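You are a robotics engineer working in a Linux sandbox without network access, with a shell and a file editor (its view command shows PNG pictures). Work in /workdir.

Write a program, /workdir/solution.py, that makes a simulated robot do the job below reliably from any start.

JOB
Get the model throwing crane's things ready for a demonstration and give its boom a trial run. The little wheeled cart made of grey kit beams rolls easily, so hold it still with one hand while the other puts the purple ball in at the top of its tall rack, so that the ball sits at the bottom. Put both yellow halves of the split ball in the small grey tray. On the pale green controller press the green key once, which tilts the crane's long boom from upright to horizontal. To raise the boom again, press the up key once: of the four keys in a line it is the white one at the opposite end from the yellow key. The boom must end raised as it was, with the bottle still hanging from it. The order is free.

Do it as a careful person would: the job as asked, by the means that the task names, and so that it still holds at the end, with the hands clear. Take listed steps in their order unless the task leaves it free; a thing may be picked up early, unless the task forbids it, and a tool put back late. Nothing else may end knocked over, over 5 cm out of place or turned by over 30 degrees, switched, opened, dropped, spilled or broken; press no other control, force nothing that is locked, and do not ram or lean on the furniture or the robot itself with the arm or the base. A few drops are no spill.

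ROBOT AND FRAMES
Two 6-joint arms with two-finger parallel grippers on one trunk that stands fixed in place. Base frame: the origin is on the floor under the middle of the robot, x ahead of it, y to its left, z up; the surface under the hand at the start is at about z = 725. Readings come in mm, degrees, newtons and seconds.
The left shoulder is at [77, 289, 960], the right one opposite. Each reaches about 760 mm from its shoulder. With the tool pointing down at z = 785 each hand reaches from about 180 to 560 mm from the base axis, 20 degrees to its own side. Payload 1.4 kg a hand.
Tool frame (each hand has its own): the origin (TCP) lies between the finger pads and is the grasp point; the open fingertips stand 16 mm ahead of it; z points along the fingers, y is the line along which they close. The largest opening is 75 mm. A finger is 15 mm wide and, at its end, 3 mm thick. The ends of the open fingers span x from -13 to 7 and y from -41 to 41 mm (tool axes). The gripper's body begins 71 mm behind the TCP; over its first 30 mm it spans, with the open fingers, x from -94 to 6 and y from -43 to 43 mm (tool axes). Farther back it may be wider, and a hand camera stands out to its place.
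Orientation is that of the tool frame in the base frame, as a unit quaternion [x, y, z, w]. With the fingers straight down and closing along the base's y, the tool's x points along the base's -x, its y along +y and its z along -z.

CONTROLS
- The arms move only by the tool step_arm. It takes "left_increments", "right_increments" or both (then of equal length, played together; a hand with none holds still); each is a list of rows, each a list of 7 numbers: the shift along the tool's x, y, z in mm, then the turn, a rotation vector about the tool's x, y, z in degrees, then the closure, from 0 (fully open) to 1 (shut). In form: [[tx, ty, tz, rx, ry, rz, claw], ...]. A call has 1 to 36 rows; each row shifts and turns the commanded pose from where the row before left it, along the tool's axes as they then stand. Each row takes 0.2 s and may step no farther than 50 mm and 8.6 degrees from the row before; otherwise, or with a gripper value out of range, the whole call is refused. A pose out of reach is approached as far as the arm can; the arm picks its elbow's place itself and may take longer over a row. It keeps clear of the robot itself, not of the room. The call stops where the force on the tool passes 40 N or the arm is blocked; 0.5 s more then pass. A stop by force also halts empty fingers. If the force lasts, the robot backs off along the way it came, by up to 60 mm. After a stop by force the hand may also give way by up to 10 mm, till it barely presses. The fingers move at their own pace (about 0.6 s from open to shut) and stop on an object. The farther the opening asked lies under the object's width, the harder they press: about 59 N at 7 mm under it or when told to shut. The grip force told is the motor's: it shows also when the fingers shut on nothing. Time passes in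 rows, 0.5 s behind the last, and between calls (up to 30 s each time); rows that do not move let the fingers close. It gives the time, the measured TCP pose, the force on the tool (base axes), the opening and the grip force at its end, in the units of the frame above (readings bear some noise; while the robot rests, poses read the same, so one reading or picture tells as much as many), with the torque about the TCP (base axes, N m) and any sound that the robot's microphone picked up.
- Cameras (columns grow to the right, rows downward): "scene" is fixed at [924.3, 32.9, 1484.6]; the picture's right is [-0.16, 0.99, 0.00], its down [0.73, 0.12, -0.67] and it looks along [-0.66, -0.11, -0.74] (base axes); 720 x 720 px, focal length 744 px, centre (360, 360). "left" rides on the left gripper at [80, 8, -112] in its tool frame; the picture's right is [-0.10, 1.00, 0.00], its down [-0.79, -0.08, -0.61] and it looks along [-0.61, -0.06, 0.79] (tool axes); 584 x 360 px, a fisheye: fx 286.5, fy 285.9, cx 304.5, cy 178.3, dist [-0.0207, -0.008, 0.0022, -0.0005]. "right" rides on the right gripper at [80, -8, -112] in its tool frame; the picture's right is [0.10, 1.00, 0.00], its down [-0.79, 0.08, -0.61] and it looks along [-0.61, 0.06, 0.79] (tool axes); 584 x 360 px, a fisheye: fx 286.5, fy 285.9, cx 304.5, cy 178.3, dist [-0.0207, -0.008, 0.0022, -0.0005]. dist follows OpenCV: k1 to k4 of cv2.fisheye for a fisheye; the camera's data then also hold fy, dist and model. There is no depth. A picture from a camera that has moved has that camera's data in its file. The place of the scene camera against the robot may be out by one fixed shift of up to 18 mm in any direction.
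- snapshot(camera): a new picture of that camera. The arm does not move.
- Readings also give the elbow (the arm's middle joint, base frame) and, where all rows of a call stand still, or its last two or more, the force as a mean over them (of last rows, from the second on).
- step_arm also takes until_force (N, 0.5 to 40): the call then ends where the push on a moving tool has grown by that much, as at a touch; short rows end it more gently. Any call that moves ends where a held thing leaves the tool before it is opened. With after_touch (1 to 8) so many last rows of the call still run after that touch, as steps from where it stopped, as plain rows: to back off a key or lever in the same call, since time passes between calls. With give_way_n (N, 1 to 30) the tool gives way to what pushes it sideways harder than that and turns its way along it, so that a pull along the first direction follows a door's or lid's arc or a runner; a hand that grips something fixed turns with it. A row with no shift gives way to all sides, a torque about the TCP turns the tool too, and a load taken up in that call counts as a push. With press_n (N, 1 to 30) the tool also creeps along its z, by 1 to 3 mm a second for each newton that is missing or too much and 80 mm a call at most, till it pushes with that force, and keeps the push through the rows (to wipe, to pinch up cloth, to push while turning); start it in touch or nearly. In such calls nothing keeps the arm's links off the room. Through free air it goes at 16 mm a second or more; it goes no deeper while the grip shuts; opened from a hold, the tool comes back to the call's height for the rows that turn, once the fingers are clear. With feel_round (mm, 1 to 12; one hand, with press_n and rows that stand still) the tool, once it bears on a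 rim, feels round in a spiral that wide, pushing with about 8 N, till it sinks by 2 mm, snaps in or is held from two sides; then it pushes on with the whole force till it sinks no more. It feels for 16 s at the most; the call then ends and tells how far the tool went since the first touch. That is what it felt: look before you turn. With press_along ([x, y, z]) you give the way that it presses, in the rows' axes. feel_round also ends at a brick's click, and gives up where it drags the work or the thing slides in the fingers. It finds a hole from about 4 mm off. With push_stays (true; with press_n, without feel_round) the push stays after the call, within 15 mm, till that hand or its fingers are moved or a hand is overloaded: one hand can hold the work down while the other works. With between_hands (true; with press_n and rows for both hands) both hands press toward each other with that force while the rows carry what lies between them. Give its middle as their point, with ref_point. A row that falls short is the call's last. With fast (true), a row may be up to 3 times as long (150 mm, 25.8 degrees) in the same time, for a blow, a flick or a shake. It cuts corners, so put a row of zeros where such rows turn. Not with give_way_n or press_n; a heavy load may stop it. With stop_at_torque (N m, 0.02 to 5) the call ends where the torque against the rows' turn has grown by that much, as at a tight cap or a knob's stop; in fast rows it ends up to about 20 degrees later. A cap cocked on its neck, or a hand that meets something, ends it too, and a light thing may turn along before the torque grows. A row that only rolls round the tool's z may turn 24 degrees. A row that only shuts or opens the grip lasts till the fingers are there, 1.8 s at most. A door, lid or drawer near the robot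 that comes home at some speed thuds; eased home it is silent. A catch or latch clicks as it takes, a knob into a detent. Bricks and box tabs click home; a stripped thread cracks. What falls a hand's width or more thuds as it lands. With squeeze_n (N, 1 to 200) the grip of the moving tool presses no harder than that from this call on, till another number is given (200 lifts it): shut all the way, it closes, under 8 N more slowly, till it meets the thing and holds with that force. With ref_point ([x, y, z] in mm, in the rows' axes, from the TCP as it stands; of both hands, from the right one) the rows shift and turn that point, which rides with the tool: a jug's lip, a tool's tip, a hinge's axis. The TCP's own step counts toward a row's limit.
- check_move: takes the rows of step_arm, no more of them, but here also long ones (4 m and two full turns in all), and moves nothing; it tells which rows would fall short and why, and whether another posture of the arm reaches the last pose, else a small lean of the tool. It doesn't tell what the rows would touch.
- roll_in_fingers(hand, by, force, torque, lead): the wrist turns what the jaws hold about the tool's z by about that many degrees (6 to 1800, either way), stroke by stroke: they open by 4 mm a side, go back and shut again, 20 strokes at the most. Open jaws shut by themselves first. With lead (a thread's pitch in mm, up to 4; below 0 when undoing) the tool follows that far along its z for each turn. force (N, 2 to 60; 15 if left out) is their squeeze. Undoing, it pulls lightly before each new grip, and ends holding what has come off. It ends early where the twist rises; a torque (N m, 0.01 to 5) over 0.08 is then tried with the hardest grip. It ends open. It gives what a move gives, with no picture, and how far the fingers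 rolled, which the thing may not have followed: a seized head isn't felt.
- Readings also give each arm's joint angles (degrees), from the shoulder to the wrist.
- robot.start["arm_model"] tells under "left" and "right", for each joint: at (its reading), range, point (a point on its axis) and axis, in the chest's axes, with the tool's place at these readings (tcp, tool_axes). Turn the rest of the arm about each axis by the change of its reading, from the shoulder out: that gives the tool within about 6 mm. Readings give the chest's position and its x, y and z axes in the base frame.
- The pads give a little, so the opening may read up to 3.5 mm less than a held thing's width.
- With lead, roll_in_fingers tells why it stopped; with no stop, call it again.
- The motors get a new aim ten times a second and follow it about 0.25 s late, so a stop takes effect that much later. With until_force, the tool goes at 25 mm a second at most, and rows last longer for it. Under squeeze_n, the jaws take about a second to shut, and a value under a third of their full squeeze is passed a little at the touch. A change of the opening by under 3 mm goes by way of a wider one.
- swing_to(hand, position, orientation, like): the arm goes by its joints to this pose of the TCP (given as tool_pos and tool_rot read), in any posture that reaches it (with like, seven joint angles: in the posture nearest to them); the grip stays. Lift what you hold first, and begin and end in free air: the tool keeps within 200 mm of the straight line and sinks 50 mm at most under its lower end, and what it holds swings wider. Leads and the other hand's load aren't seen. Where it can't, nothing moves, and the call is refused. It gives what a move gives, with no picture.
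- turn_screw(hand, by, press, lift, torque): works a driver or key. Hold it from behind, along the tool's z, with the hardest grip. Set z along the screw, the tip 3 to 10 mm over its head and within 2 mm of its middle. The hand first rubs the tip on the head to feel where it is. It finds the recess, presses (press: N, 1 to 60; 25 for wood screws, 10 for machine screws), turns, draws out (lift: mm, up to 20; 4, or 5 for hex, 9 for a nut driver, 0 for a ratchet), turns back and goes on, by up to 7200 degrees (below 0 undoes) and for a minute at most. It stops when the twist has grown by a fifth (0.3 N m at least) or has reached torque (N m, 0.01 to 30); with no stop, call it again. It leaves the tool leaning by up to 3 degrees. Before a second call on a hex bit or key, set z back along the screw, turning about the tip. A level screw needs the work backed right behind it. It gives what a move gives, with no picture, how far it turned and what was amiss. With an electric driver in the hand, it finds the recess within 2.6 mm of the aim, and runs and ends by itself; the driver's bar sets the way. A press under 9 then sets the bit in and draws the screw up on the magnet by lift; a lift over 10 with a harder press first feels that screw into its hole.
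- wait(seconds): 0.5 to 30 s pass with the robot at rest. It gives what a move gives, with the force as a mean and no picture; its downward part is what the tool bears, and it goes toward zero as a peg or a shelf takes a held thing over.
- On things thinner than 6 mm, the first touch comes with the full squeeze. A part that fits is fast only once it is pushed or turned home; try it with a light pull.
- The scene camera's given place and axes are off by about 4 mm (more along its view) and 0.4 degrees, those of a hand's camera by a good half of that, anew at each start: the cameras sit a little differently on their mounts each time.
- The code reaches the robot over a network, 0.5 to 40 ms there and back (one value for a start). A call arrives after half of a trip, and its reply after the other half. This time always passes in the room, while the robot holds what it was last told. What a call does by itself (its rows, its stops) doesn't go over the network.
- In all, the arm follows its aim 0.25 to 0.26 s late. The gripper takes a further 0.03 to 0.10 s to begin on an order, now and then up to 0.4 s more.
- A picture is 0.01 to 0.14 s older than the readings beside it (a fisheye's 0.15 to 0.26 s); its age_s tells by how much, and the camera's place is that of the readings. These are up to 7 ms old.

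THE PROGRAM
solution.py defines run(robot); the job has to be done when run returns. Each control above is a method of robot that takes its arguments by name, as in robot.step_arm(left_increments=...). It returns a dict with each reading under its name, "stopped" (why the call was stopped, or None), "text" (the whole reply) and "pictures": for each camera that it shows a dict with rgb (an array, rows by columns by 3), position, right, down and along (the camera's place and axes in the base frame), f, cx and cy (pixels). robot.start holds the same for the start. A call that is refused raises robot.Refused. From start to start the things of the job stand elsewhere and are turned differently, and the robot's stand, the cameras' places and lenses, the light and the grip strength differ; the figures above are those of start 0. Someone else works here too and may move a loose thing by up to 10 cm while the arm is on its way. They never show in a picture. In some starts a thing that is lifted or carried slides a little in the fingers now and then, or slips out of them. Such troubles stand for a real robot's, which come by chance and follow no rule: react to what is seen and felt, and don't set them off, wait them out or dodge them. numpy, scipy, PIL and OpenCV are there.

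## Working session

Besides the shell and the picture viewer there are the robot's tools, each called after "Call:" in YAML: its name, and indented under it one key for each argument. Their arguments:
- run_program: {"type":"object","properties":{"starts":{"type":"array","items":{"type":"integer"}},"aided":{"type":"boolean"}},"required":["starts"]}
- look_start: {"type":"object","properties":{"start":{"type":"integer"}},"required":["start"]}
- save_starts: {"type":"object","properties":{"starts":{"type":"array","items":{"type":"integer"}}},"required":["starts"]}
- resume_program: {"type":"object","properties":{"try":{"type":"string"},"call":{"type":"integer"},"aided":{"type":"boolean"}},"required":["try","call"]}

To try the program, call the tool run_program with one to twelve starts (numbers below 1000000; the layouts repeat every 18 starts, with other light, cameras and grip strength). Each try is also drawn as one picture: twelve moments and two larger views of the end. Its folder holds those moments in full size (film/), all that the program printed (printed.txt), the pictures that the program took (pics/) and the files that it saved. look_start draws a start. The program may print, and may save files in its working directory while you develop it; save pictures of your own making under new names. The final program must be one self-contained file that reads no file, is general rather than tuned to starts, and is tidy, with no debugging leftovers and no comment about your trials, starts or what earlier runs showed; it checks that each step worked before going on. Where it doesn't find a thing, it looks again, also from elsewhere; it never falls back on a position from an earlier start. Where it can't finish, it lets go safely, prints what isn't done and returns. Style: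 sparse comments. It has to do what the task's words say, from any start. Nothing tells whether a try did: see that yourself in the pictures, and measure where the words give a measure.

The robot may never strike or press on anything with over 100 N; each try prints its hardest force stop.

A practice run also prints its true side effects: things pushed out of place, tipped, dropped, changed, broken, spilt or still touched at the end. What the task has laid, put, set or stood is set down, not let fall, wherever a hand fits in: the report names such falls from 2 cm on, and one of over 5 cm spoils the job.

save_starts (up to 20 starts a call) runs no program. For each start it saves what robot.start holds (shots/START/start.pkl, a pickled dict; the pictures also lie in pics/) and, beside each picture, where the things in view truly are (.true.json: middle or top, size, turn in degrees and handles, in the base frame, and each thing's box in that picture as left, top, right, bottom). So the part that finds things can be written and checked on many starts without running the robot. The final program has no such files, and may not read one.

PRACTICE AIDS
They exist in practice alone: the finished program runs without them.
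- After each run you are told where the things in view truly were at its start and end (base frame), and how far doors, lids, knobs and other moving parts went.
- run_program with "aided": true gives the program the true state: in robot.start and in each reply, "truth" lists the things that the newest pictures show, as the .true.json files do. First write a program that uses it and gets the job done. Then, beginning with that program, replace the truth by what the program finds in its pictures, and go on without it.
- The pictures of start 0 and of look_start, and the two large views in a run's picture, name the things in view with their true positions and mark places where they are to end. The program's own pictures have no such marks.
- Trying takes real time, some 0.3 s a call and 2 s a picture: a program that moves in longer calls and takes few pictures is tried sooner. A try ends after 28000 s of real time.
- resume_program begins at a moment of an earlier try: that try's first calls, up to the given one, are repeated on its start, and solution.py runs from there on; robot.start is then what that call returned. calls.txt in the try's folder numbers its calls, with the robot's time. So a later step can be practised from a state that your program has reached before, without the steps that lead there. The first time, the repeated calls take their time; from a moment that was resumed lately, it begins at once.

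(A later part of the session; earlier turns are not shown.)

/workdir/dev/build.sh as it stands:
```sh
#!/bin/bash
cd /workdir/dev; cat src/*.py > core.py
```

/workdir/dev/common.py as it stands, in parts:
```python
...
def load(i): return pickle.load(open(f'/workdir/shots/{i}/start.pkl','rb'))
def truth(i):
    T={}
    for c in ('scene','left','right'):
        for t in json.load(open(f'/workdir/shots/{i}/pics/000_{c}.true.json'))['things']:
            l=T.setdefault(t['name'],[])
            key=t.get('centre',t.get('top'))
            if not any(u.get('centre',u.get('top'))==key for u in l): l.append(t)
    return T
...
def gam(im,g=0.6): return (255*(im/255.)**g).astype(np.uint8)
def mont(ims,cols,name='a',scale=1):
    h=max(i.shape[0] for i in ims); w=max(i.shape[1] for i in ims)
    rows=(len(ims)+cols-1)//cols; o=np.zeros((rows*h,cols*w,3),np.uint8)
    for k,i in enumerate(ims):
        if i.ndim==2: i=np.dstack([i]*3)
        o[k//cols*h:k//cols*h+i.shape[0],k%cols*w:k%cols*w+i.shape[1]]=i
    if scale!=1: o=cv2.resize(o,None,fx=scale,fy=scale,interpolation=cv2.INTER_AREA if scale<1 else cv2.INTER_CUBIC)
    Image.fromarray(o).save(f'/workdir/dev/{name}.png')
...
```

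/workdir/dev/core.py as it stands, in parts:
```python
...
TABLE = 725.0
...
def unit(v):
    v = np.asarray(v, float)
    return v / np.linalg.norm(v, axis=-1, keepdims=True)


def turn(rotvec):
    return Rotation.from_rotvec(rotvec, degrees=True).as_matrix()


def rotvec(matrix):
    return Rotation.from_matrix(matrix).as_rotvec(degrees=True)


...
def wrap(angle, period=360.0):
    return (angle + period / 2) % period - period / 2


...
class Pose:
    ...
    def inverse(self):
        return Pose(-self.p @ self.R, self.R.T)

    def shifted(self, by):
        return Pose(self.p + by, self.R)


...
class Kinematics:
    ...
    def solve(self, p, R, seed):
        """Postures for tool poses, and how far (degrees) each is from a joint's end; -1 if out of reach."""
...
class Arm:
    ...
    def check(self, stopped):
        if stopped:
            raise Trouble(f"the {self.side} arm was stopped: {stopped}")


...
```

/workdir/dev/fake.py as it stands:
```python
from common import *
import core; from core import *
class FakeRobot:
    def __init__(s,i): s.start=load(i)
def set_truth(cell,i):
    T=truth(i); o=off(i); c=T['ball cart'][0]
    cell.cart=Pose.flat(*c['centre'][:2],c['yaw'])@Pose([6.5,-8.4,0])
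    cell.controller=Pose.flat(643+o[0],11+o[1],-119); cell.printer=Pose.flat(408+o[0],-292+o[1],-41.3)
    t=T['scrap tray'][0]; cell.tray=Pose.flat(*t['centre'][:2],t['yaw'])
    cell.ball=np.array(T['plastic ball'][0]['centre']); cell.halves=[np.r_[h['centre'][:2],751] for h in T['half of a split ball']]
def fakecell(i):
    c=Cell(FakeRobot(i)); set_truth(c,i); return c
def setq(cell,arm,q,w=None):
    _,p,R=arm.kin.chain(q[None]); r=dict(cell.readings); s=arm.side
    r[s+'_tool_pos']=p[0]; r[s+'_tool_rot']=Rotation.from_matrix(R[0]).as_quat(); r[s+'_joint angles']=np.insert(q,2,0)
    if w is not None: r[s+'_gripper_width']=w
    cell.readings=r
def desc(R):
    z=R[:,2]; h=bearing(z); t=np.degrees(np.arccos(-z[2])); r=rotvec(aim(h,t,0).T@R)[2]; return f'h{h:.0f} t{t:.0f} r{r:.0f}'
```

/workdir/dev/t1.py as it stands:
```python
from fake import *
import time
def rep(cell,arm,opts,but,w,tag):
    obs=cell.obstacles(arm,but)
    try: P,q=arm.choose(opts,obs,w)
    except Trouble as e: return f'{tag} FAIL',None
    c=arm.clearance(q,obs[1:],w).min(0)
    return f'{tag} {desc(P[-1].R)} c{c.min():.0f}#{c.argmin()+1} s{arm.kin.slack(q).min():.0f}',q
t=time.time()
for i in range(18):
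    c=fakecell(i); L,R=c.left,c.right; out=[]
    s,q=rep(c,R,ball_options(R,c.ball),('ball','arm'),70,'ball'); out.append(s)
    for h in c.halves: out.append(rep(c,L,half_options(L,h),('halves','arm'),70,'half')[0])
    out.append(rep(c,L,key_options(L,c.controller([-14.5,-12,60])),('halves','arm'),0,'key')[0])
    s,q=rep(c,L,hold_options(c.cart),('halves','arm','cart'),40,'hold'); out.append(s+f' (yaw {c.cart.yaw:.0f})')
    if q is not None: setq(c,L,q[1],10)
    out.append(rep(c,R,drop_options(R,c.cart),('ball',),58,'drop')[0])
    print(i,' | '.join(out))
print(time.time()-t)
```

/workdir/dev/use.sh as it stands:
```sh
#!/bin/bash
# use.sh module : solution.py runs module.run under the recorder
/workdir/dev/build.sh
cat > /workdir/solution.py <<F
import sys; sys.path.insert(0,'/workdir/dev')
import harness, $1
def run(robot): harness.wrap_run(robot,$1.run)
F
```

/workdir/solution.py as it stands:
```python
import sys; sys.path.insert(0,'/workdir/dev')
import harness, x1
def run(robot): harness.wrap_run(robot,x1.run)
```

Call:
run_program:
  starts: [0,3,16]
  aided: true

```text
start 0: the program ran to its end; ended at 81 s after 50 calls; force stops 0; side effects: none; picture: runs/005_start0/film.png
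truly, at the start (base frame, mm): ball cart middle [323.0, -133.0, 834.0], turned -87.0 degrees; plastic ball middle [499.0, -235.0, 751.0], turned -77.0 degrees; cart ball rack top [315.0, -140.0, 770.0], turned -87.0 degrees; half of a split ball middle [525.0, 155.0, 738.0], turned -55.0 degrees; grey scrap tray top [431.0, 78.0, 728.0], turned -135.0 degrees; half of a split ball middle [502.0, -35.0, 738.0], turned -135.0 degrees; level key middle [640.0, 30.0, 770.0], slid to -0.0 (shut 0.0, open 2.0); up key middle [652.0, 52.0, 770.0], slid to -0.0 (shut 0.0, open 2.0); ball gate middle [282.0, -138.0, 781.0], turned to 0.0 degrees (shut 0.0, open 95.0); cart lamp key middle [379.0, -130.0, 796.0], slid to -0.0 (shut 0.0, open 2.0); cart wheel middle [362.0, -198.0, 753.0], turned to 0.0 degrees (shut 0.0, open 360.0); cart wheel middle [355.0, -65.0, 753.0], turned to 0.0 degrees (shut 0.0, open 360.0); cart front wheel middle [254.0, -190.0, 736.0], turned to 0.0 degrees (shut 0.0, open 360.0); cart front wheel middle [249.0, -83.0, 736.0], turned to 0.0 degrees (shut 0.0, open 360.0); scrap tray middle [431.0, 78.0, 742.0], turned -135.0 degrees; angle sensor cable middle [586.0, 183.0, 810.0]
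truly, at the end (base frame, mm): ball cart middle [323.0, -133.0, 834.0], turned -87.0 degrees; plastic ball middle [499.0, -235.0, 751.0], turned -77.0 degrees; cart ball rack top [315.0, -140.0, 770.0], turned -87.0 degrees; half of a split ball middle [525.0, 155.0, 738.0], turned -55.0 degrees; grey scrap tray top [431.0, 78.0, 728.0], turned -135.0 degrees; half of a split ball middle [502.0, -35.0, 738.0], turned -135.0 degrees; level key middle [640.0, 30.0, 770.0], slid to -0.0 (shut 0.0, open 2.0); up key middle [652.0, 52.0, 770.0], slid to -0.0 (shut 0.0, open 2.0); cart front wheel middle [249.0, -83.0, 736.0], turned to 0.0 degrees (shut 0.0, open 360.0); cart wheel middle [355.0, -65.0, 753.0], turned to 0.0 degrees (shut 0.0, open 360.0); ball gate middle [282.0, -138.0, 781.0], turned to 0.0 degrees (shut 0.0, open 95.0); cart lamp key middle [379.0, -130.0, 796.0], slid to -0.0 (shut 0.0, open 2.0); cart front wheel middle [254.0, -190.0, 736.0], turned to 0.0 degrees (shut 0.0, open 360.0); scrap tray middle [431.0, 78.0, 742.0], turned -135.0 degrees; cart wheel middle [362.0, -198.0, 753.0], turned to 0.0 degrees (shut 0.0, open 360.0); printer front flap middle [280.0, -456.0, 935.0], turned to -0.0 degrees (shut 0.0, open 88.0)
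truly, parts that move: level key slides from 0 (shut) to 2 (open) mm: -0 at the start, -0 to -0 on the way, -0 at the end; up key slides from 0 (shut) to 2 (open) mm: -0 at the start, -0 to -0 on the way, -0 at the end; ball gate turns from 0 (shut) to 95 (open) degrees: 0 at the start, 0 to 0 on the way, 0 at the end; cart lamp key slides from 0 (shut) to 2 (open) mm: -0 at the start, -0 to -0 on the way, -0 at the end; cart wheel turns from 0 (shut) to 360 (open) degrees: 0 at the start, 0 to 0 on the way, 0 at the end; cart wheel turns from 0 (shut) to 360 (open) degrees: 0 at the start, 0 to 0 on the way, 0 at the end; cart front wheel turns from 0 (shut) to 360 (open) degrees: 0 at the start, 0 to 0 on the way, 0 at the end; cart front wheel turns from 0 (shut) to 360 (open) degrees: 0 at the start, 0 to 0 on the way, 0 at the end
[0.2 2.  5. ]
   [-0.2  0.5 -1.4]
hold h-87 t65 r-0 [ 2.4 -0.2  2.6]
   [ 1.  -0.5  0.8]
drop h-13 t8 r-90 [1.4 1.7 2.5]
   [-0.8 -0.5 -0.4]
real 137

start 3: the program ran to its end; ended at 77 s after 47 calls; force stops 0; side effects: none; picture: runs/005_start3/film.png
truly, at the start (base frame, mm): ball cart middle [347.0, -122.0, 834.0], turned -133.0 degrees; plastic ball middle [513.0, -254.0, 751.0], turned -46.0 degrees; cart ball rack top [337.0, -120.0, 770.0], turned -133.0 degrees; half of a split ball middle [490.0, 193.0, 738.0], turned -108.0 degrees; grey scrap tray top [402.0, 44.0, 728.0], turned 94.0 degrees; half of a split ball middle [503.0, -88.0, 738.0], turned -94.0 degrees; level key middle [640.0, 30.0, 770.0], slid to -0.0 (shut 0.0, open 2.0); up key middle [652.0, 52.0, 770.0], slid to -0.0 (shut 0.0, open 2.0); cart lamp key middle [388.0, -160.0, 796.0], slid to -0.0 (shut 0.0, open 2.0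); cart wheel middle [327.0, -195.0, 753.0], turned to 0.0 degrees (shut 0.0, open 360.0); ball gate middle [315.0, -96.0, 781.0], turned to 0.0 degrees (shut 0.0, open 95.0); cart wheel middle [419.0, -97.0, 753.0], turned to 0.0 degrees (shut 0.0, open 360.0); scrap tray middle [402.0, 44.0, 742.0], turned 94.0 degrees; cart front wheel middle [258.0, -112.0, 736.0], turned to 0.0 degrees (shut 0.0, open 360.0); printer front flap middle [279.0, -456.0, 935.0], turned to -0.0 degrees (shut 0.0, open 88.0); cart front wheel middle [331.0, -34.0, 736.0], turned to 0.0 degrees (shut 0.0, open 360.0)
truly, at the end (base frame, mm): ball cart middle [347.0, -122.0, 834.0], turned -133.0 degrees; plastic ball middle [513.0, -254.0, 751.0], turned -46.0 degrees; cart ball rack top [337.0, -120.0, 770.0], turned -133.0 degrees; half of a split ball middle [490.0, 193.0, 738.0], turned -108.0 degrees; grey scrap tray top [402.0, 44.0, 728.0], turned 94.0 degrees; half of a split ball middle [503.0, -88.0, 738.0], turned -94.0 degrees; level key middle [640.0, 30.0, 770.0], slid to -0.0 (shut 0.0, open 2.0); up key middle [652.0, 52.0, 770.0], slid to -0.0 (shut 0.0, open 2.0); ball gate middle [315.0, -96.0, 781.0], turned to 0.0 degrees (shut 0.0, open 95.0); cart front wheel middle [331.0, -34.0, 736.0], turned to 0.0 degrees (shut 0.0, open 360.0); cart wheel middle [419.0, -97.0, 753.0], turned to 0.0 degrees (shut 0.0, open 360.0); scrap tray middle [402.0, 44.0, 742.0], turned 94.0 degrees; cart lamp key middle [388.0, -160.0, 796.0], slid to -0.0 (shut 0.0, open 2.0); cart front wheel middle [258.0, -112.0, 736.0], turned to 0.0 degrees (shut 0.0, open 360.0); cart wheel middle [327.0, -195.0, 753.0], turned to 0.0 degrees (shut 0.0, open 360.0); throw key middle [614.0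, -17.0, 770.0], slid to -0.0 (shut 0.0, open 2.0)
truly, parts that move: level key slides from 0 (shut) to 2 (open) mm: -0 at the start, -0 to -0 on the way, -0 at the end; up key slides from 0 (shut) to 2 (open) mm: -0 at the start, -0 to -0 on the way, -0 at the end; cart lamp key slides from 0 (shut) to 2 (open) mm: -0 at the start, -0 to -0 on the way, -0 at the end; cart wheel turns from 0 (shut) to 360 (open) degrees: 0 at the start, 0 to 0 on the way, 0 at the end; ball gate turns from 0 (shut) to 95 (open) degrees: 0 at the start, 0 to 0 on the way, 0 at the end; cart wheel turns from 0 (shut) to 360 (open) degrees: 0 at the start, 0 to 0 on the way, 0 at the end; cart front wheel turns from 0 (shut) to 360 (open) degrees: 0 at the start, 0 to 0 on the way, 0 at the end; printer front flap turns from 0 (shut) to 88 (open) degrees: -0 at the start, -0 to -0 on the way, -0 at the end
.7  2.9  3.4]
   [1.7 0.5 3.4]
hold h-128 t55 r0 [-0.   1.8  3.3]
   [-0.6  0.3 -1.7]
drop h-27 t8 r-60 [-1.8 -1.9  1.3]
   [-0.4  0.  -0.6]
real 135

start 16: the program ran to its end; ended at 76 s after 48 calls; force stops 0; side effects: none; picture: runs/005_start16/film.png
truly, at the start (base frame, mm): ball cart middle [389.0, -108.0, 834.0], turned -105.0 degrees; plastic ball middle [547.0, -298.0, 751.0], turned 109.0 degrees; cart ball rack top [379.0, -112.0, 770.0], turned -105.0 degrees; half of a split ball middle [532.0, 178.0, 738.0], turned 44.0 degrees; grey scrap tray top [431.0, 78.0, 728.0], turned -135.0 degrees; half of a split ball middle [502.0, -35.0, 738.0], turned -135.0 degrees; level key middle [640.0, 30.0, 770.0], slid to -0.0 (shut 0.0, open 2.0); up key middle [652.0, 52.0, 770.0], slid to -0.0 (shut 0.0, open 2.0); ball gate middle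 [348.0, -101.0, 781.0], turned to 0.0 degrees (shut 0.0, open 95.0); cart front wheel middle [306.0, -142.0, 736.0], turned to 0.0 degrees (shut 0.0, open 360.0); cart lamp key middle [443.0, -123.0, 796.0], slid to -0.0 (shut 0.0, open 2.0); cart front wheel middle [334.0, -38.0, 736.0], turned to 0.0 degrees (shut 0.0, open 360.0); cart wheel middle [406.0, -182.0, 753.0], turned to 0.0 degrees (shut 0.0, open 360.0); scrap tray middle [431.0, 78.0, 742.0], turned -135.0 degrees; cart wheel middle [440.0, -53.0, 753.0], turned to 0.0 degrees (shut 0.0, open 360.0); printer front flap middle [280.0, -456.0, 935.0], turned to -0.0 degrees (shut 0.0, open 88.0)
truly, at the end (base frame, mm): ball cart middle [389.0, -108.0, 834.0], turned -105.0 degrees; plastic ball middle [547.0, -298.0, 751.0], turned 109.0 degrees; cart ball rack top [379.0, -112.0, 770.0], turned -105.0 degrees; half of a split ball middle [532.0, 178.0, 738.0], turned 44.0 degrees; grey scrap tray top [431.0, 78.0, 728.0], turned -135.0 degrees; half of a split ball middle [502.0, -35.0, 738.0], turned -135.0 degrees; level key middle [640.0, 30.0, 770.0], slid to -0.0 (shut 0.0, open 2.0); up key middle [652.0, 52.0, 770.0], slid to -0.0 (shut 0.0, open 2.0); cart front wheel middle [334.0, -38.0, 736.0], turned to 0.0 degrees (shut 0.0, open 360.0); cart wheel middle [440.0, -53.0, 753.0], turned to 0.0 degrees (shut 0.0, open 360.0); ball gate middle [348.0, -101.0, 781.0], turned to 0.0 degrees (shut 0.0, open 95.0); scrap tray middle [431.0, 78.0, 742.0], turned -135.0 degrees; cart lamp key middle [443.0, -123.0, 796.0], slid to -0.0 (shut 0.0, open 2.0); cart front wheel middle [306.0, -142.0, 736.0], turned to 0.0 degrees (shut 0.0, open 360.0); cart wheel middle [406.0, -182.0, 753.0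], turned to 0.0 degrees (shut 0.0, open 360.0); throw key middle [614.0, -17.0, 770.0], slid to -0.0 (shut 0.0, open 2.0)
truly, parts that move: level key slides from 0 (shut) to 2 (open) mm: -0 at the start, -0 to -0 on the way, -0 at the end; up key slides from 0 (shut) to 2 (open) mm: -0 at the start, -0 to -0 on the way, -0 at the end; ball gate turns from 0 (shut) to 95 (open) degrees: 0 at the start, 0 to 0 on the way, 0 at the end; cart front wheel turns from 0 (shut) to 360 (open) degrees: 0 at the start, 0 to 0 on the way, 0 at the end; cart lamp key slides from 0 (shut) to 2 (open) mm: -0 at the start, -0 to -0 on the way, -0 at the end; cart front wheel turns from 0 (shut) to 360 (open) degrees: 0 at the start, 0 to 0 on the way, 0 at the end; cart wheel turns from 0 (shut) to 360 (open) degrees: 0 at the start, 0 to 0 on the way, 0 at the end; cart wheel turns from 0 (shut) to 360 (open) degrees: 0 at the start, 0 to 0 on the way, 0 at the end
[0.6 2.4 6.4]
   [0.8 0.4 0.1]
hold h-105 t55 r0 [ 2.9 -0.8  3.7]
   [ 0.  -0.4  0.2]
drop h-30 t8 r-90 [ 0.3 -0.4  2.6]
   [-0.   0.3  0.4]
real 132
```

```bash
cd /workdir/dev
cat >> common.py <<'E'
def rlog(r,i): return pickle.load(open(f'/workdir/runs/{r:03d}_start{i}/log.pkl','rb'))
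E
python3 -c "
from common import *
ims=[]
for tag in ('hold','drop','ball','tray'):
    for i in (0,3,16):
        ims.append([gam(e['pic']['rgb']) for e in rlog(5,i) if e['tag']==tag][0])
mont(ims,3)
"
```

```text
(no output)
```

View /workdir/dev/a.png

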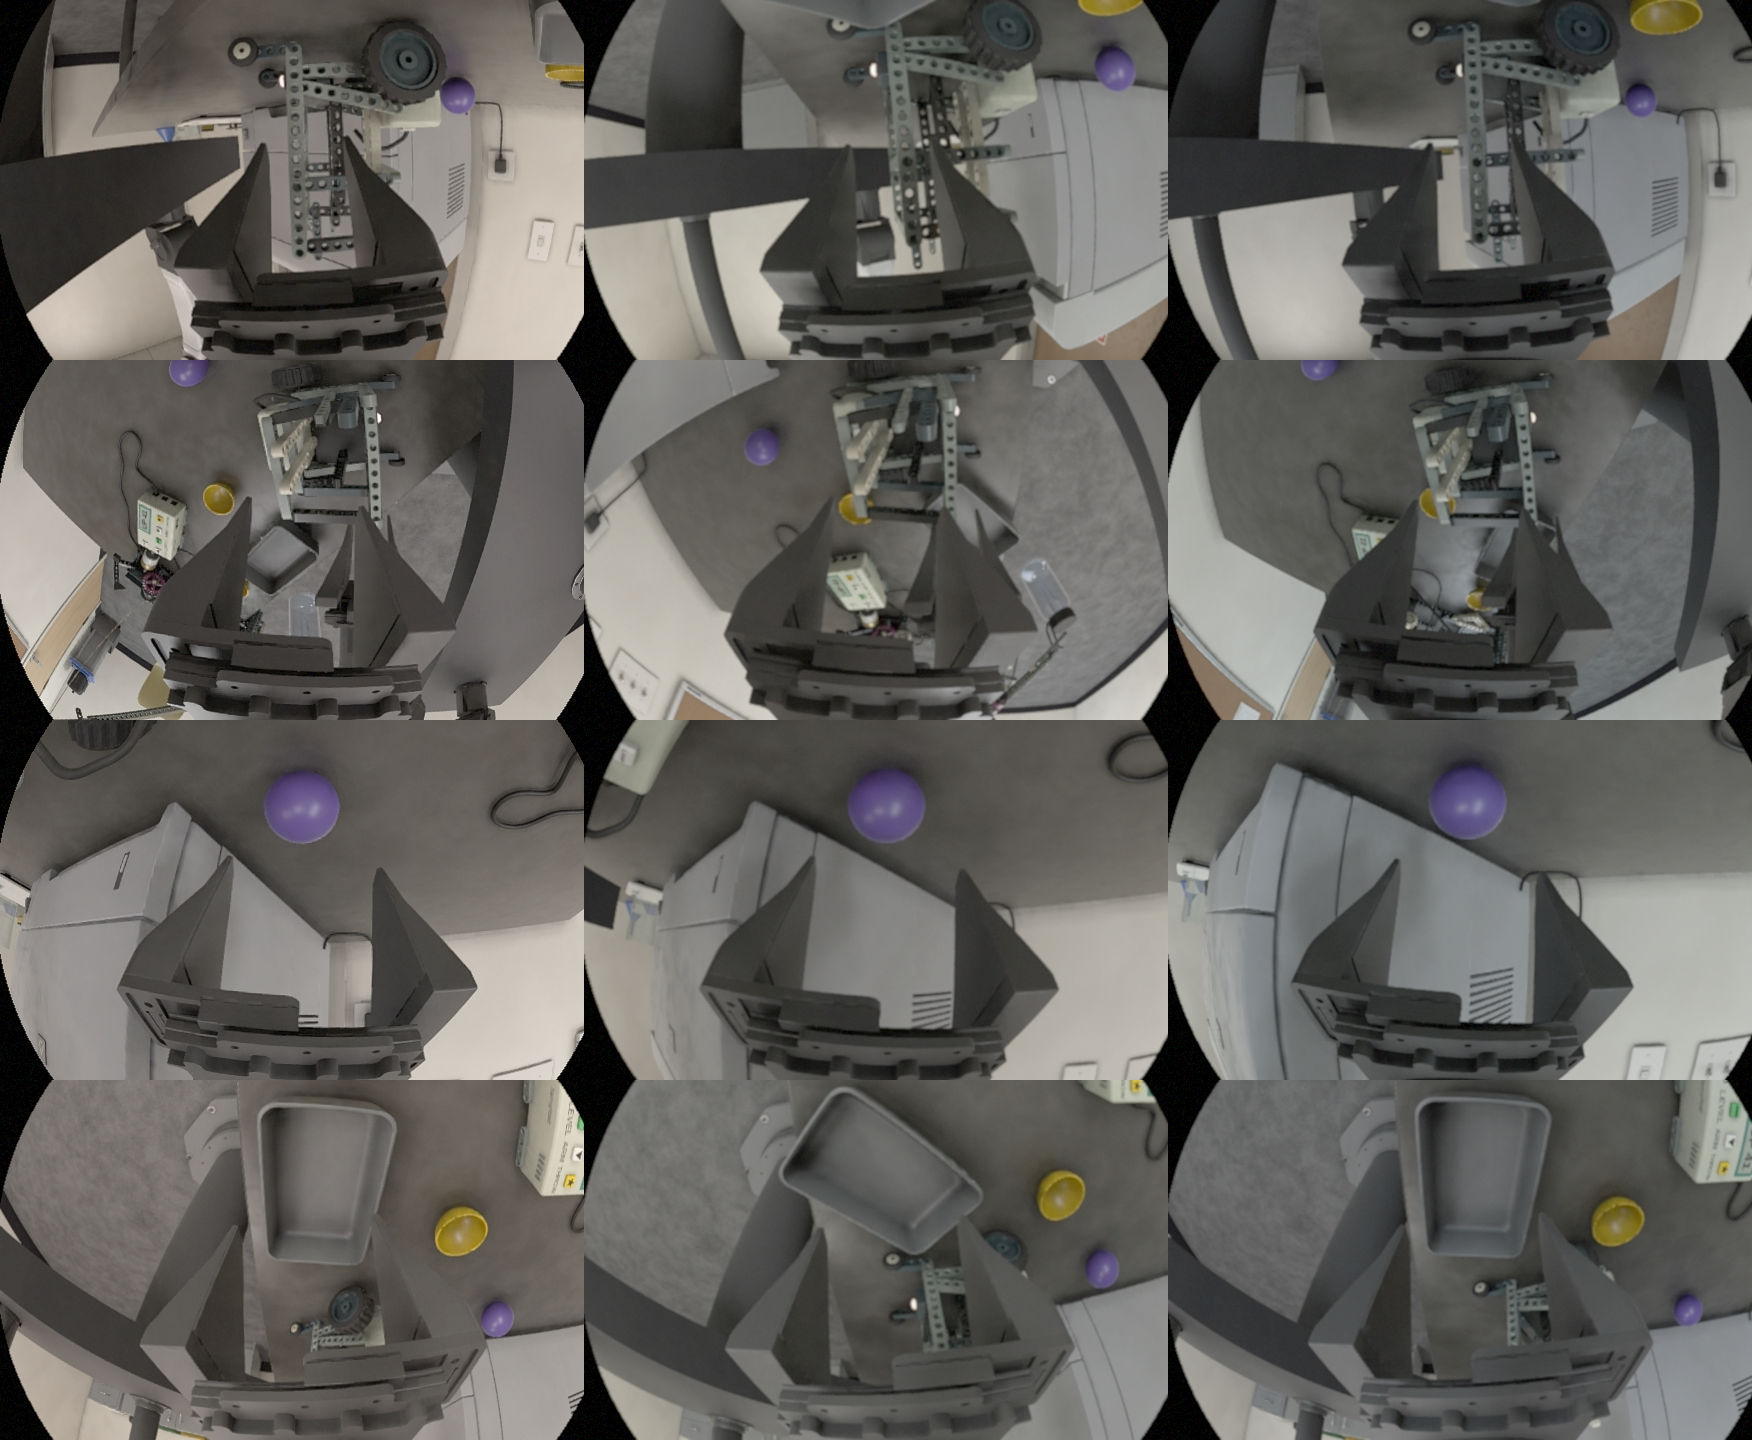

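```bash
cd /workdir/dev; cat > src/b_vision.py <<'E'

# ---------------------------------------------------------------- seeing

X, Y, Z = np.eye(3)
BENCH_COLOUR = (62, 60, 56)


class View:
    """A picture and its camera."""

    def __init__(self, picture):
        self.rgb = picture["rgb"]
        axes = np.array([picture["right"], picture["down"], picture["along"]]).T
        self.pose = Pose(picture["position"], Rotation.from_matrix(axes).as_matrix())
        self.focal = np.array([picture["f"], picture.get("fy", picture["f"])])
        self.centre = np.array([picture["cx"], picture["cy"]]) - 0.5
        self.dist = picture.get("dist")
        self.free = np.ones(self.rgb.shape[:2], np.uint8)

    def _stretch(self, angle):
        return np.polyval([*self.dist[::-1], 1], angle ** 2)

    def project(self, points):
        v = (np.asarray(points, float) - self.pose.p) @ self.pose.R
        if self.dist is None:
            return self.centre + self.focal * v[..., :2] / np.maximum(v[..., 2:], 1)
        off = np.linalg.norm(v[..., :2], axis=-1, keepdims=True) + 1e-9
        angle = np.minimum(np.arctan2(off, v[..., 2:]), 1.7)
        return self.centre + self.focal * v[..., :2] / off * angle * self._stretch(angle)

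    def rays(self, pixels):
        v = (np.asarray(pixels, float) - self.centre) / self.focal
        off = np.linalg.norm(v, axis=-1, keepdims=True) + 1e-9
        angle = np.arctan(off) if self.dist is None else off / self._stretch(off / self._stretch(off / self._stretch(off)))
        return np.concatenate([v / off * np.sin(angle), np.cos(angle)], -1) @ self.pose.R.T

    def at_height(self, pixels, z):
        rays = self.rays(pixels)
        return self.pose.p + rays * (z - self.pose.p[2]) / rays[..., 2:]

    def sample(self, image, points):
        return lookup(image, self.project(points))

    def hide(self, points):
        """Marks what lies behind a convex body as not to be used."""
        cv2.fillConvexPoly(self.free, cv2.convexHull(self.project(points).round().astype(np.int32)), 0)


def lookup(image, pixels):
    flat = np.asarray(pixels, np.float32).reshape(-1, 2)
    padded = np.zeros((-(-len(flat) // 256) * 256, 2), np.float32)
    padded[:len(flat)] = flat
    values = cv2.remap(image, padded.reshape(-1, 256, 2), None, cv2.INTER_LINEAR)
    return values.reshape(-1, *image.shape[2:])[:len(flat)].reshape(pixels.shape[:-1] + image.shape[2:])


def blur(image, sigma):
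    return cv2.GaussianBlur(image, (0, 0), sigma).reshape(image.shape)


def contrast(rgb, free, sigma):
    """Local contrast at one scale, which light and colour cast hardly change."""
    weight = free.astype(np.float32)[..., None]
    logs = np.log(rgb.astype(np.float32) + 25) * weight
    band = blur(logs, sigma) / (blur(weight, sigma) + 1e-4) - blur(logs, 2.5 * sigma) / (blur(weight, 2.5 * sigma) + 1e-4)
    power = blur((band ** 2).mean(2, keepdims=True) * weight, 4 * sigma) / (blur(weight, 4 * sigma) + 1e-4)
    return band / np.sqrt(power + 0.03 ** 2) * weight


class Part:
    """A rounded rectangle with a thickness; paint may colour its two flat faces."""

    def __init__(self, colour, centre, size, corner, along=X, face=Z, paint=None):
        self.colour, self.half, self.corner, self.paint = np.array(colour, float), np.array(size) / 2, corner, paint
        self.pose = Pose(centre, np.array([along, np.cross(face, along), face]).T)

    def meet(self, eye, rays):
        """Distances, normals and colours where rays from the eye enter the part."""
        o, d = (eye - self.pose.p) @ self.pose.R, rays @ self.pose.R + 1e-9
        middle, reach = -o / d, self.half / np.abs(d)
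        near, far = middle - reach, middle + reach
        core, flat = self.half[:2] - self.corner + 1e-3, d[:, :2]
        square = (flat ** 2).sum(1)
        ends = []
        for t, sign in ((near[:, :2].max(1), -1), (far[:, :2].min(1), 1)):
            at = o[:2] + flat * t[:, None]
            rel = o[:2] - np.sign(at) * core
            b = (rel * flat).sum(1)
            root = np.sqrt(np.maximum(0, b ** 2 - square * ((rel ** 2).sum(1) - self.corner ** 2)))
            ends.append(np.where((np.abs(at) > core).all(1), (sign * root - b) / square, t))
        t = np.maximum(ends[0], near[:, 2])
        hit = np.flatnonzero((t > 0) & (t < np.minimum(ends[1], far[:, 2]) - 1e-3))
        t, d, on_face = t[hit], d[hit], (near[:, 2] > ends[0])[hit]
        at = o + d * t[:, None]
        side = np.c_[at[:, :2] - np.clip(at[:, :2], -core, core), np.full(len(t), 1e-6)]
        normal = unit(np.where(on_face[:, None], -np.sign(d[:, 2:]) * Z, side))
        colour = np.tile(self.colour, (len(t), 1))
        if self.paint:
            colour[on_face] = self.paint(self, at[on_face], d[on_face])
        return hit, t, normal @ self.pose.R.T, colour


def holes(part, at, direction):
    offset = np.c_[wrap(at[:, 0] + part.half[0] - part.corner, 10), at[:, 1]]
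    through = offset + direction[:, :2] * 2 * part.half[2] / np.abs(direction[:, 2:])
    inside = np.linalg.norm(offset, axis=1, keepdims=True) < 2.7
    clear = np.linalg.norm(through, axis=1, keepdims=True) < 2.4
    return np.where(inside, np.where(clear, BENCH_COLOUR, part.colour * 0.42), part.colour)


def beam(colour, a, b, face):
    a, b = np.array(a, float), np.array(b, float)
    return Part(colour, (a + b) / 2, (np.linalg.norm(b - a) + 9.4, 9.4, 7.2), 4.7, unit(b - a), face, holes)


class Model:
    """The look of a thing, in a frame that stands on the bench."""

    def __init__(self, parts):
        self.parts = parts
        signs = np.array(list(itertools.product((-1, 1), repeat=3)))
        self.corners = np.vstack([part.pose(signs * part.half) for part in parts])
        self.middle = self.corners.mean(0)

    def render(self, pose, eye, rays):
        """Colours along the rays, which rays meet the thing, and the point of it that each shows or passes."""
        shape = rays.shape[:2]
        eye, rays = pose.inverse()(eye), rays.reshape(-1, 3) @ pose.R
        depth, image = np.full(len(rays), np.inf), np.tile(np.float32(BENCH_COLOUR), (len(rays), 1))
        for part in self.parts:
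            towards = part.pose.p - eye
            cone = np.sqrt(max(0, 1 - (part.half @ part.half) / (towards @ towards)))
            near = np.flatnonzero(rays @ unit(towards) > cone - (cone == 0))
            hit, t, normal, colour = part.meet(eye, rays[near])
            front = t < depth[near[hit]]
            index = near[hit[front]]
            depth[index] = t[front]
            image[index] = colour[front] * (0.72 + 0.28 * normal[front, 2:])
        mask = np.isfinite(depth).reshape(shape)
        gap, nearest = ndimage.distance_transform_edt(~mask, return_indices=True)
        depth = np.where(mask.any(), depth.reshape(shape)[tuple(nearest)], 1.0)
        return image.reshape(*shape, 3), gap if mask.any() else gap + 1e3, eye + rays.reshape(*shape, 3) * depth[..., None]

    def expect(self, view, pose, sigma):
        """Points of the thing that the view should show, with their contrast."""
        step = 2 if sigma > 1.9 else 1
        box, pad = view.project(pose(self.corners)), 5 * sigma
        low = np.maximum(box.min(0) - pad, 0).astype(int)
        high = np.minimum(box.max(0) + pad, view.free.shape[::-1]).astype(int)
        if (high - low).min() < 12:
            return np.zeros((0, 3)), np.zeros((0, 3))
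        pixels = np.stack(np.meshgrid(np.arange(low[0], high[0], step), np.arange(low[1], high[1], step)), -1)
        image, gap, points = self.render(pose, view.pose.p, view.rays(pixels))
        free = view.free[pixels[..., 1], pixels[..., 0]]
        wanted = contrast(image, free, sigma / step)
        use = (gap <= 1.5 * sigma / step + 1) & (free > 0)
        thin = max(1, int(use.sum()) // 9000)
        return points[use][::thin], wanted[use][::thin]

    def fit(self, view, guess, sigmas, slack=(20, 20, 20, 4, 4, 4), start=None):
        """Refines a pose, coarse to fine; slack is how far it may be off. Returns it with its match, 0 to 1."""
        pose, match, slack = start or guess, 0.0, np.array(slack, float)
        for sigma in sigmas:
            points, wanted = self.expect(view, pose, sigma)
            if len(points) < 200:
                return pose, 0.0
            seen = contrast(view.rgb, view.free, sigma)
            slope_y, slope_x = np.gradient(seen, axis=(0, 1))
            for _ in range(7):
                pivot, room = pose(self.middle), pose(points)
                pixels = view.project(room)
                moves = [room + 0.1 * a for a in (X, Y, Z)] + [room + np.cross(np.radians(0.1) * a, room - pivot) for a in (X, Y, Z)]
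                flow = np.stack([view.project(m) - pixels for m in moves], -1) * 10
                J = lookup(slope_x, pixels)[..., None] * flow[:, None, 0] + lookup(slope_y, pixels)[..., None] * flow[:, None, 1]
                found = lookup(seen, pixels)
                match = float((found * wanted).sum() / np.sqrt((found ** 2).sum() * (wanted ** 2).sum() + 1e-9))
                error = wanted * max(match, 0.6) - found
                weight = 40 / len(points) / (1 + (error ** 2).mean(1, keepdims=True))
                JW = (J * weight[..., None]).reshape(-1, 6).T
                drift = np.r_[pivot - guess(self.middle), rotvec(pose.R @ guess.R.T)]
                step = 1.5 * np.linalg.solve(JW @ J.reshape(-1, 6) + np.diag(0.2 / slack ** 2),
                                             JW @ error.ravel() - 0.2 * drift / slack ** 2)
                spin = turn(step[3:])
                pose = Pose(pivot + step[:3] + spin @ (pose.p - pivot), spin @ pose.R)
        return pose, match

    def track(self, view, guess, reach=48):
        """Finds the thing near where it is expected in a hand camera's picture."""
        points, wanted = self.expect(view, guess, 2.5)
        if len(points) < 200:
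            return guess, 0.0
        stamp = np.zeros((*view.free.shape, 3), np.float32)
        u, v = np.clip(view.project(guess(points)).round().astype(int), 0, np.array(view.free.shape[::-1]) - 1).T
        stamp[v, u] = wanted
        seen = np.pad(contrast(view.rgb, view.free, 2.5), ((reach, reach), (reach, reach), (0, 0)))
        scores = cv2.matchTemplate(seen, stamp, cv2.TM_CCORR)
        middle = np.array([u.mean(), v.mean()])
        fits = []
        for row, column in peaks(scores, 3, 9):
            swing = Rotation.align_vectors([view.rays(middle + [column - reach, row - reach])], [view.rays(middle)])[0]
            start = Pose(view.pose.p + swing.apply(guess.p - view.pose.p), swing.as_matrix() @ guess.R)
            fits.append(self.fit(view, guess, (4, 2.5), start=start))
        return self.fit(view, guess, (2, 1.3, 1.3), start=max(fits, key=lambda f: f[1])[0])

    def search(self, view, turns, tries=5):
        """Finds the thing anywhere on the bench in the scene camera's picture."""
        height, cell, side = TABLE + self.middle[2], 2.5, 64
        grid = np.stack(np.meshgrid(np.arange(20, 950, cell), np.arange(-560, 560, cell), [height]), -1)[:, :, 0]
        seen = contrast(view.sample(view.rgb, grid), view.sample(view.free, grid), 1.3)
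        power = (seen ** 2).sum(2)
        patch = (grid[:2 * side + 1, :2 * side + 1] - grid[side, side])
        spot = view.at_height(view.centre + [0, 90], height)
        scores = []
        for yaw in turns:
            pose = Pose(spot - turn([0, 0, yaw]) @ self.middle, turn([0, 0, yaw]))
            image, gap, _ = self.render(pose, view.pose.p, unit(spot + patch - view.pose.p))
            use = (gap < 3).astype(np.float32)
            stamp = contrast(image, np.ones_like(use), 1.3) * use[..., None]
            energy = cv2.matchTemplate(power, use, cv2.TM_CCORR) + 0.3 * use.sum()
            scores.append(cv2.matchTemplate(seen, stamp, cv2.TM_CCORR) / np.sqrt(energy * (stamp ** 2).sum()))
        fits, slack = [], (40, 40, 8, 0.4, 0.4, 15)
        for k, row, column in peaks(np.array(scores), tries, (3, 9, 9)):
            R = turn([0, 0, turns[k]])
            fits.append(self.fit(view, Pose(grid[row + side, column + side] - R @ self.middle, R), (4, 2.5, 2), slack))
        return self.fit(view, max(fits, key=lambda f: f[1])[0], (1.3, 1.0), slack)


def peaks(scores, count, apart):
    found = np.argwhere(scores == ndimage.maximum_filter(scores, apart))
    return found[np.argsort(-scores[tuple(found.T)])[:count]]

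E
cat > src/b_zmodels.py <<'E'

GREY, BLUE, BLACK, IVORY, PALE = (158, 168, 158), (74, 90, 96), (42, 41, 41), (225, 217, 195), (200, 205, 175)
WHITE, GREEN, YELLOW, TEAL, STEEL = (225, 225, 220), (70, 180, 95), (225, 185, 45), (65, 135, 120), (105, 105, 105)


def hub(colour, radius):
    def paint(part, at, direction):
        return np.where(np.linalg.norm(at[:, :2], axis=1, keepdims=True) < radius, colour, part.colour)
    return paint


def wheel(x, y, diameter, width, colour, radius):
    return Part(BLACK, (x, y, diameter / 2), (diameter, diameter, width), diameter / 2, Y, X, hub(colour, radius))


def arrow(way):
    def paint(part, at, direction):
        ahead = way * at[:, 1:2]
        return np.where((ahead > -3) & (2 * np.abs(at[:, :1]) < 3.5 - ahead), BLACK, part.colour)
    return paint


def well(part, at, direction):
    """The inside of the tray, as seen through its top."""
    core = part.half[:2] - part.corner
    rim = np.linalg.norm(np.maximum(np.abs(at[:, :2]) - core, 0), axis=1, keepdims=True) > part.corner - 3
    floor = at[:, :2] + direction[:, :2] * 32 / np.abs(direction[:, 2:])
    wall = np.linalg.norm(np.maximum(np.abs(floor) - core + 5, 0), axis=1, keepdims=True) > part.corner - 4
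    return part.colour * np.where(rim, 1, np.where(wall, 0.68, 0.8))


CART_BEAMS = [
    (GREY, (33.5, 37.5, 153), (-46.5, 37.5, 153), Y), (GREY, (33.5, 37.5, 104), (-46.5, 37.5, 104), Y),
    (IVORY, (13.5, 30.5, 173), (13.5, 30.5, 53), Y), (IVORY, (-16.5, 30.5, 173), (-16.5, 30.5, 53), Y),
    (BLACK, (-45, 30, 153), (-45, -30, 153), X), (BLUE, (-45, 30, 104), (-45, -30, 104), X),
    (BLACK, (33, 30, 153), (33, -30, 153), X), (BLUE, (33, 30, 104), (33, -30, 104), X),
    (GREY, (-52, -34, 157), (-52, -34, 17), X), (GREY, (39, -34, 157), (39, -34, 17), X),
    (GREY, (-46.5, -34, 157), (33.5, -34, 157), Z), (GREY, (-46.5, -34, 108), (33.5, -34, 108), Z),
    (GREY, (-52, 40, 55), (-52, -28, 38), X), (GREY, (39, 40, 55), (39, -28, 38), X),
    (GREY, (-52, 70, 27), (-52, -30, 27), X), (GREY, (39, 70, 27), (39, -30, 27), X),
    (BLUE, (-52, -30, 11), (-52, -60, 11), X), (BLUE, (39, -30, 11), (39, -60, 11), X),
    (BLACK, (-32, 0, 128), (-32, 0, 48), X), (BLACK, (31, 0, 168), (31, 0, 48), X),
    (BLUE, (36, -21, 206), (36, -21, 156), X), (GREY, (39, 0, 190), (39, 0, 150), X),
    (BLACK, (32, -33, 56), (-38, -33, 56), Z)]
CART = Model([beam(*b) for b in CART_BEAMS] + [
    Part(PALE, (-6.5, 64, 45), (72, 44, 50), 5), Part(WHITE, (-6.5, 64.4, 71), (11, 11, 4), 1.5),
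    wheel(-73, 44, 56, 20, BLUE, 17), wheel(60, 44, 56, 20, BLUE, 17),
    wheel(-60, -63.3, 22, 7, IVORY, 6), wheel(47, -63.3, 22, 7, IVORY, 6)])

UP_KEY, GREEN_KEY = np.array([-40.2, -12, 47]), np.array([-14.4, -12, 47])
CONTROLLER = Model([
    Part(PALE, (0, 0, 25), (110, 76, 38), 6),
    Part(TEAL, (18, 16, 44), (58, 28, 0.6), 0.5), Part((170, 180, 160), (18, 16, 44), (50, 20, 1), 0.5),
    Part(WHITE, UP_KEY - 2 * Z, (12, 12, 4), 1.5, paint=arrow(1)), Part(GREEN, GREEN_KEY - 2 * Z, (12, 12, 4), 1.5),
    Part(WHITE, (11.4, -12, 45), (12, 12, 4), 1.5, paint=arrow(-1)), Part(YELLOW, (37.2, -12, 45), (12, 12, 4), 1.5),
    Part(WHITE, (-40.2, 20, 45), (12, 12, 4), 1.5)])
TRAY = Model([Part(STEEL, (0, 0, 33), (140, 85, 4), 12, paint=well), Part((70, 70, 70), (0, 0, 16), (132, 77, 30), 10)])

E
./build.sh; cat > t2.py <<'E'
from fake import *
import time,sys
def overlay(view,model,pose,crop=True):
    H,W=view.free.shape; px=np.stack(np.meshgrid(np.arange(W),np.arange(H)),-1)
    img,gap,_=model.render(pose,view.pose.p,view.rays(px)); img=img.clip(0,255).astype(np.uint8)
    real=gam(view.rgb,0.7).copy(); real[view.free==0]//=2
    b=view.project(pose(model.corners)); lo=np.maximum(b.min(0)-15,0).astype(int); hi=np.minimum(b.max(0)+15,[W,H]).astype(int)
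    return [x[lo[1]:hi[1],lo[0]:hi[0]] if crop else x for x in (real,gam(img,0.7))]
if __name__=='__main__':
  for i in range(18):
    c=fakecell(i); v=View(c.robot.start['pictures']['scene']); o=[]
    for m,tp,turns in ((CART,c.cart,range(-180,180,10)),(CONTROLLER,c.controller,range(-180,180,10)),(TRAY,c.tray,range(0,180,8))):
        t=time.time(); p,s=m.search(v,turns); q=v.at_height(v.project(p(m.middle)),725+m.middle[2])-tp(m.middle)
        o.append(f'{q[:2]} z{p.p[2]-725:5.1f} y{wrap(p.yaw-tp.yaw,180 if m is TRAY else 360):5.1f} s{s:.2f} {time.time()-t:.1f}s')
    print(i,' | '.join(o))
E
python3 t2.py
```

```text
0 [40.2  1.4] z-32.9 y  2.6 s0.20 7.9s | [ 6.3 -3.6] z 20.3 y  0.6 s0.38 5.2s | [  59.7 -476.8] z  1.9 y-85.7 s0.50 4.1s
1 [22.9 93.7] z-10.2 y113.1 s0.06 7.4s | [-7.2 -0.9] z 12.8 y  1.8 s0.42 5.2s | [-11.2   2.1] z  4.7 y -0.7 s0.60 4.2s
2 [ 0.3 13.5] z  1.3 y  2.1 s0.30 7.4s | [ 4.4 14.8] z 10.3 y  1.6 s0.33 5.4s | [ 1.2 17.2] z  1.5 y -0.1 s0.60 4.2s
3 [-5.2  5.7] z -0.8 y -1.3 s0.29 8.1s | [-2.3  5. ] z 11.8 y  1.7 s0.36 5.5s | [-5.7  5.9] z -2.1 y -0.1 s0.60 4.6s
4 [-3.8 12.2] z -1.8 y  1.9 s0.36 7.5s | [-1.3 13.7] z 10.6 y  1.9 s0.37 5.4s | [  27.9 -474.1] z  1.0 y  2.3 s0.55 4.2s
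5 [11.6  8.9] z-16.3 y -0.6 s0.29 6.8s | [11.3  8.3] z  3.6 y  0.7 s0.27 5.0s | [10.7  8.8] z -1.9 y -0.0 s0.73 4.0s
6 [-3.1  2.5] z -3.3 y  0.9 s0.36 7.1s | [-0.4  3.3] z  8.0 y  0.2 s0.43 5.0s | [-1.2  4.6] z  1.5 y -0.4 s0.61 4.4s
7 [-11.3  -0.5] z  8.8 y -1.1 s0.21 7.3s | [-0.4  4.4] z 22.1 y  2.0 s0.36 5.2s | [-7.5  6.4] z 11.7 y  0.1 s0.58 4.3s
8 [-2.2 -3.7] z  6.2 y -0.7 s0.19 7.3s | [ 6.  -0.2] z 18.6 y  0.4 s0.33 5.1s | [  51.4 -481.8] z  1.8 y 16.2 s0.39 4.2s
9 [-166.9    7.7] z-18.9 y-91.4 s0.09 7.1s | [-5.9 -7.6] z 13.2 y  2.2 s0.38 5.8s | [-9.7 -5.1] z  1.4 y  0.2 s0.63 4.8s
10 [270.8 153.2] z 12.9 y175.1 s0.12 7.2s | [-9.9  6.4] z  7.6 y  1.0 s0.29 5.4s | [ -47.9 -238. ] z 11.5 y 17.2 s0.27 5.1s
11 [-213.5  191.3] z  6.7 y166.9 s0.11 6.8s | [-17.5  -4.1] z 11.9 y  2.8 s0.31 5.0s | [-180.5 -341.9] z  0.3 y-44.7 s0.17 4.2s
12 [ -8.2 -25.1] z  7.3 y -0.0 s0.24 6.8s | [ -4.9 -22. ] z 14.3 y  1.5 s0.24 5.1s | [  92.8 -560.7] z  2.1 y 12.7 s0.53 4.1s
13 [7.1 0.5] z -8.2 y -1.1 s0.34 7.7s | [6.  3.2] z 17.7 y  0.6 s0.31 5.5s | [4.4 2.4] z  6.2 y  0.7 s0.59 4.5s
14 [-69.9 111.4] z -2.9 y-171.5 s0.09 9.1s | [11.6 -6.3] z 12.2 y  2.1 s0.39 5.5s | [ 7.6 -5.6] z -0.1 y  0.3 s0.59 4.6s
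15 [1.1 8.5] z  7.3 y -0.8 s0.25 7.3s | [-188.5   51. ] z-33.6 y-102.2 s0.41 5.2s | [-1.3 11.1] z  8.3 y  0.5 s0.58 4.3s
16 [-13.3   6.6] z -0.6 y  1.5 s0.39 7.9s | [-11.8   7.3] z  9.4 y  2.2 s0.40 5.7s | [-13.8  10.5] z -1.1 y  0.2 s0.58 4.6s
17 [-4.5  6.9] z -3.2 y -0.6 s0.29 7.4s | [-1.   7.7] z 14.1 y  0.1 s0.33 5.7s | [-3.2  9.5] z  8.6 y -0.3 s0.64 4.2s
```

```bash
cd /workdir/dev
cat > t3.py <<'E'
from t2 import *
ims=[]
def rs(x,h=420): return cv2.resize(x,None,fx=min(h/x.shape[0],420/x.shape[1]),fy=min(h/x.shape[0],420/x.shape[1]),interpolation=cv2.INTER_CUBIC)
c=fakecell(16); v=View(c.robot.start['pictures']['scene'])
p,s=CONTROLLER.fit(v,c.controller.shifted([-12,7,0]),(4,2,1),(40,40,2,.4,.4,15)); ims+=[rs(x) for x in overlay(v,CONTROLLER,p)]
p,s=CART.fit(v,c.cart.shifted([-12,7,0]),(4,2,1),(40,40,2,.4,.4,15)); ims+=[rs(x) for x in overlay(v,CART,p)]
c=fakecell(0)
for tag in ('hold','drop'):
    e=[e for e in rlog(5,0) if e['tag']==tag][0]; v=View(e['pic']); p,s=CART.track(v,c.cart); print(tag,s,p.p-c.cart.p,rotvec(p.R@c.cart.R.T)); ims+=[rs(x) for x in overlay(v,CART,p)]
mont(ims,4)
E
python3 t3.py
```

```text
hold 0.2052655965089798 [ -6.9 -19.5  30.2] [-8.9 -1.4 -0.2]
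drop 0.3400779664516449 [-13.8  -0.3   7.3] [-0.   3.8 -2.1]
```

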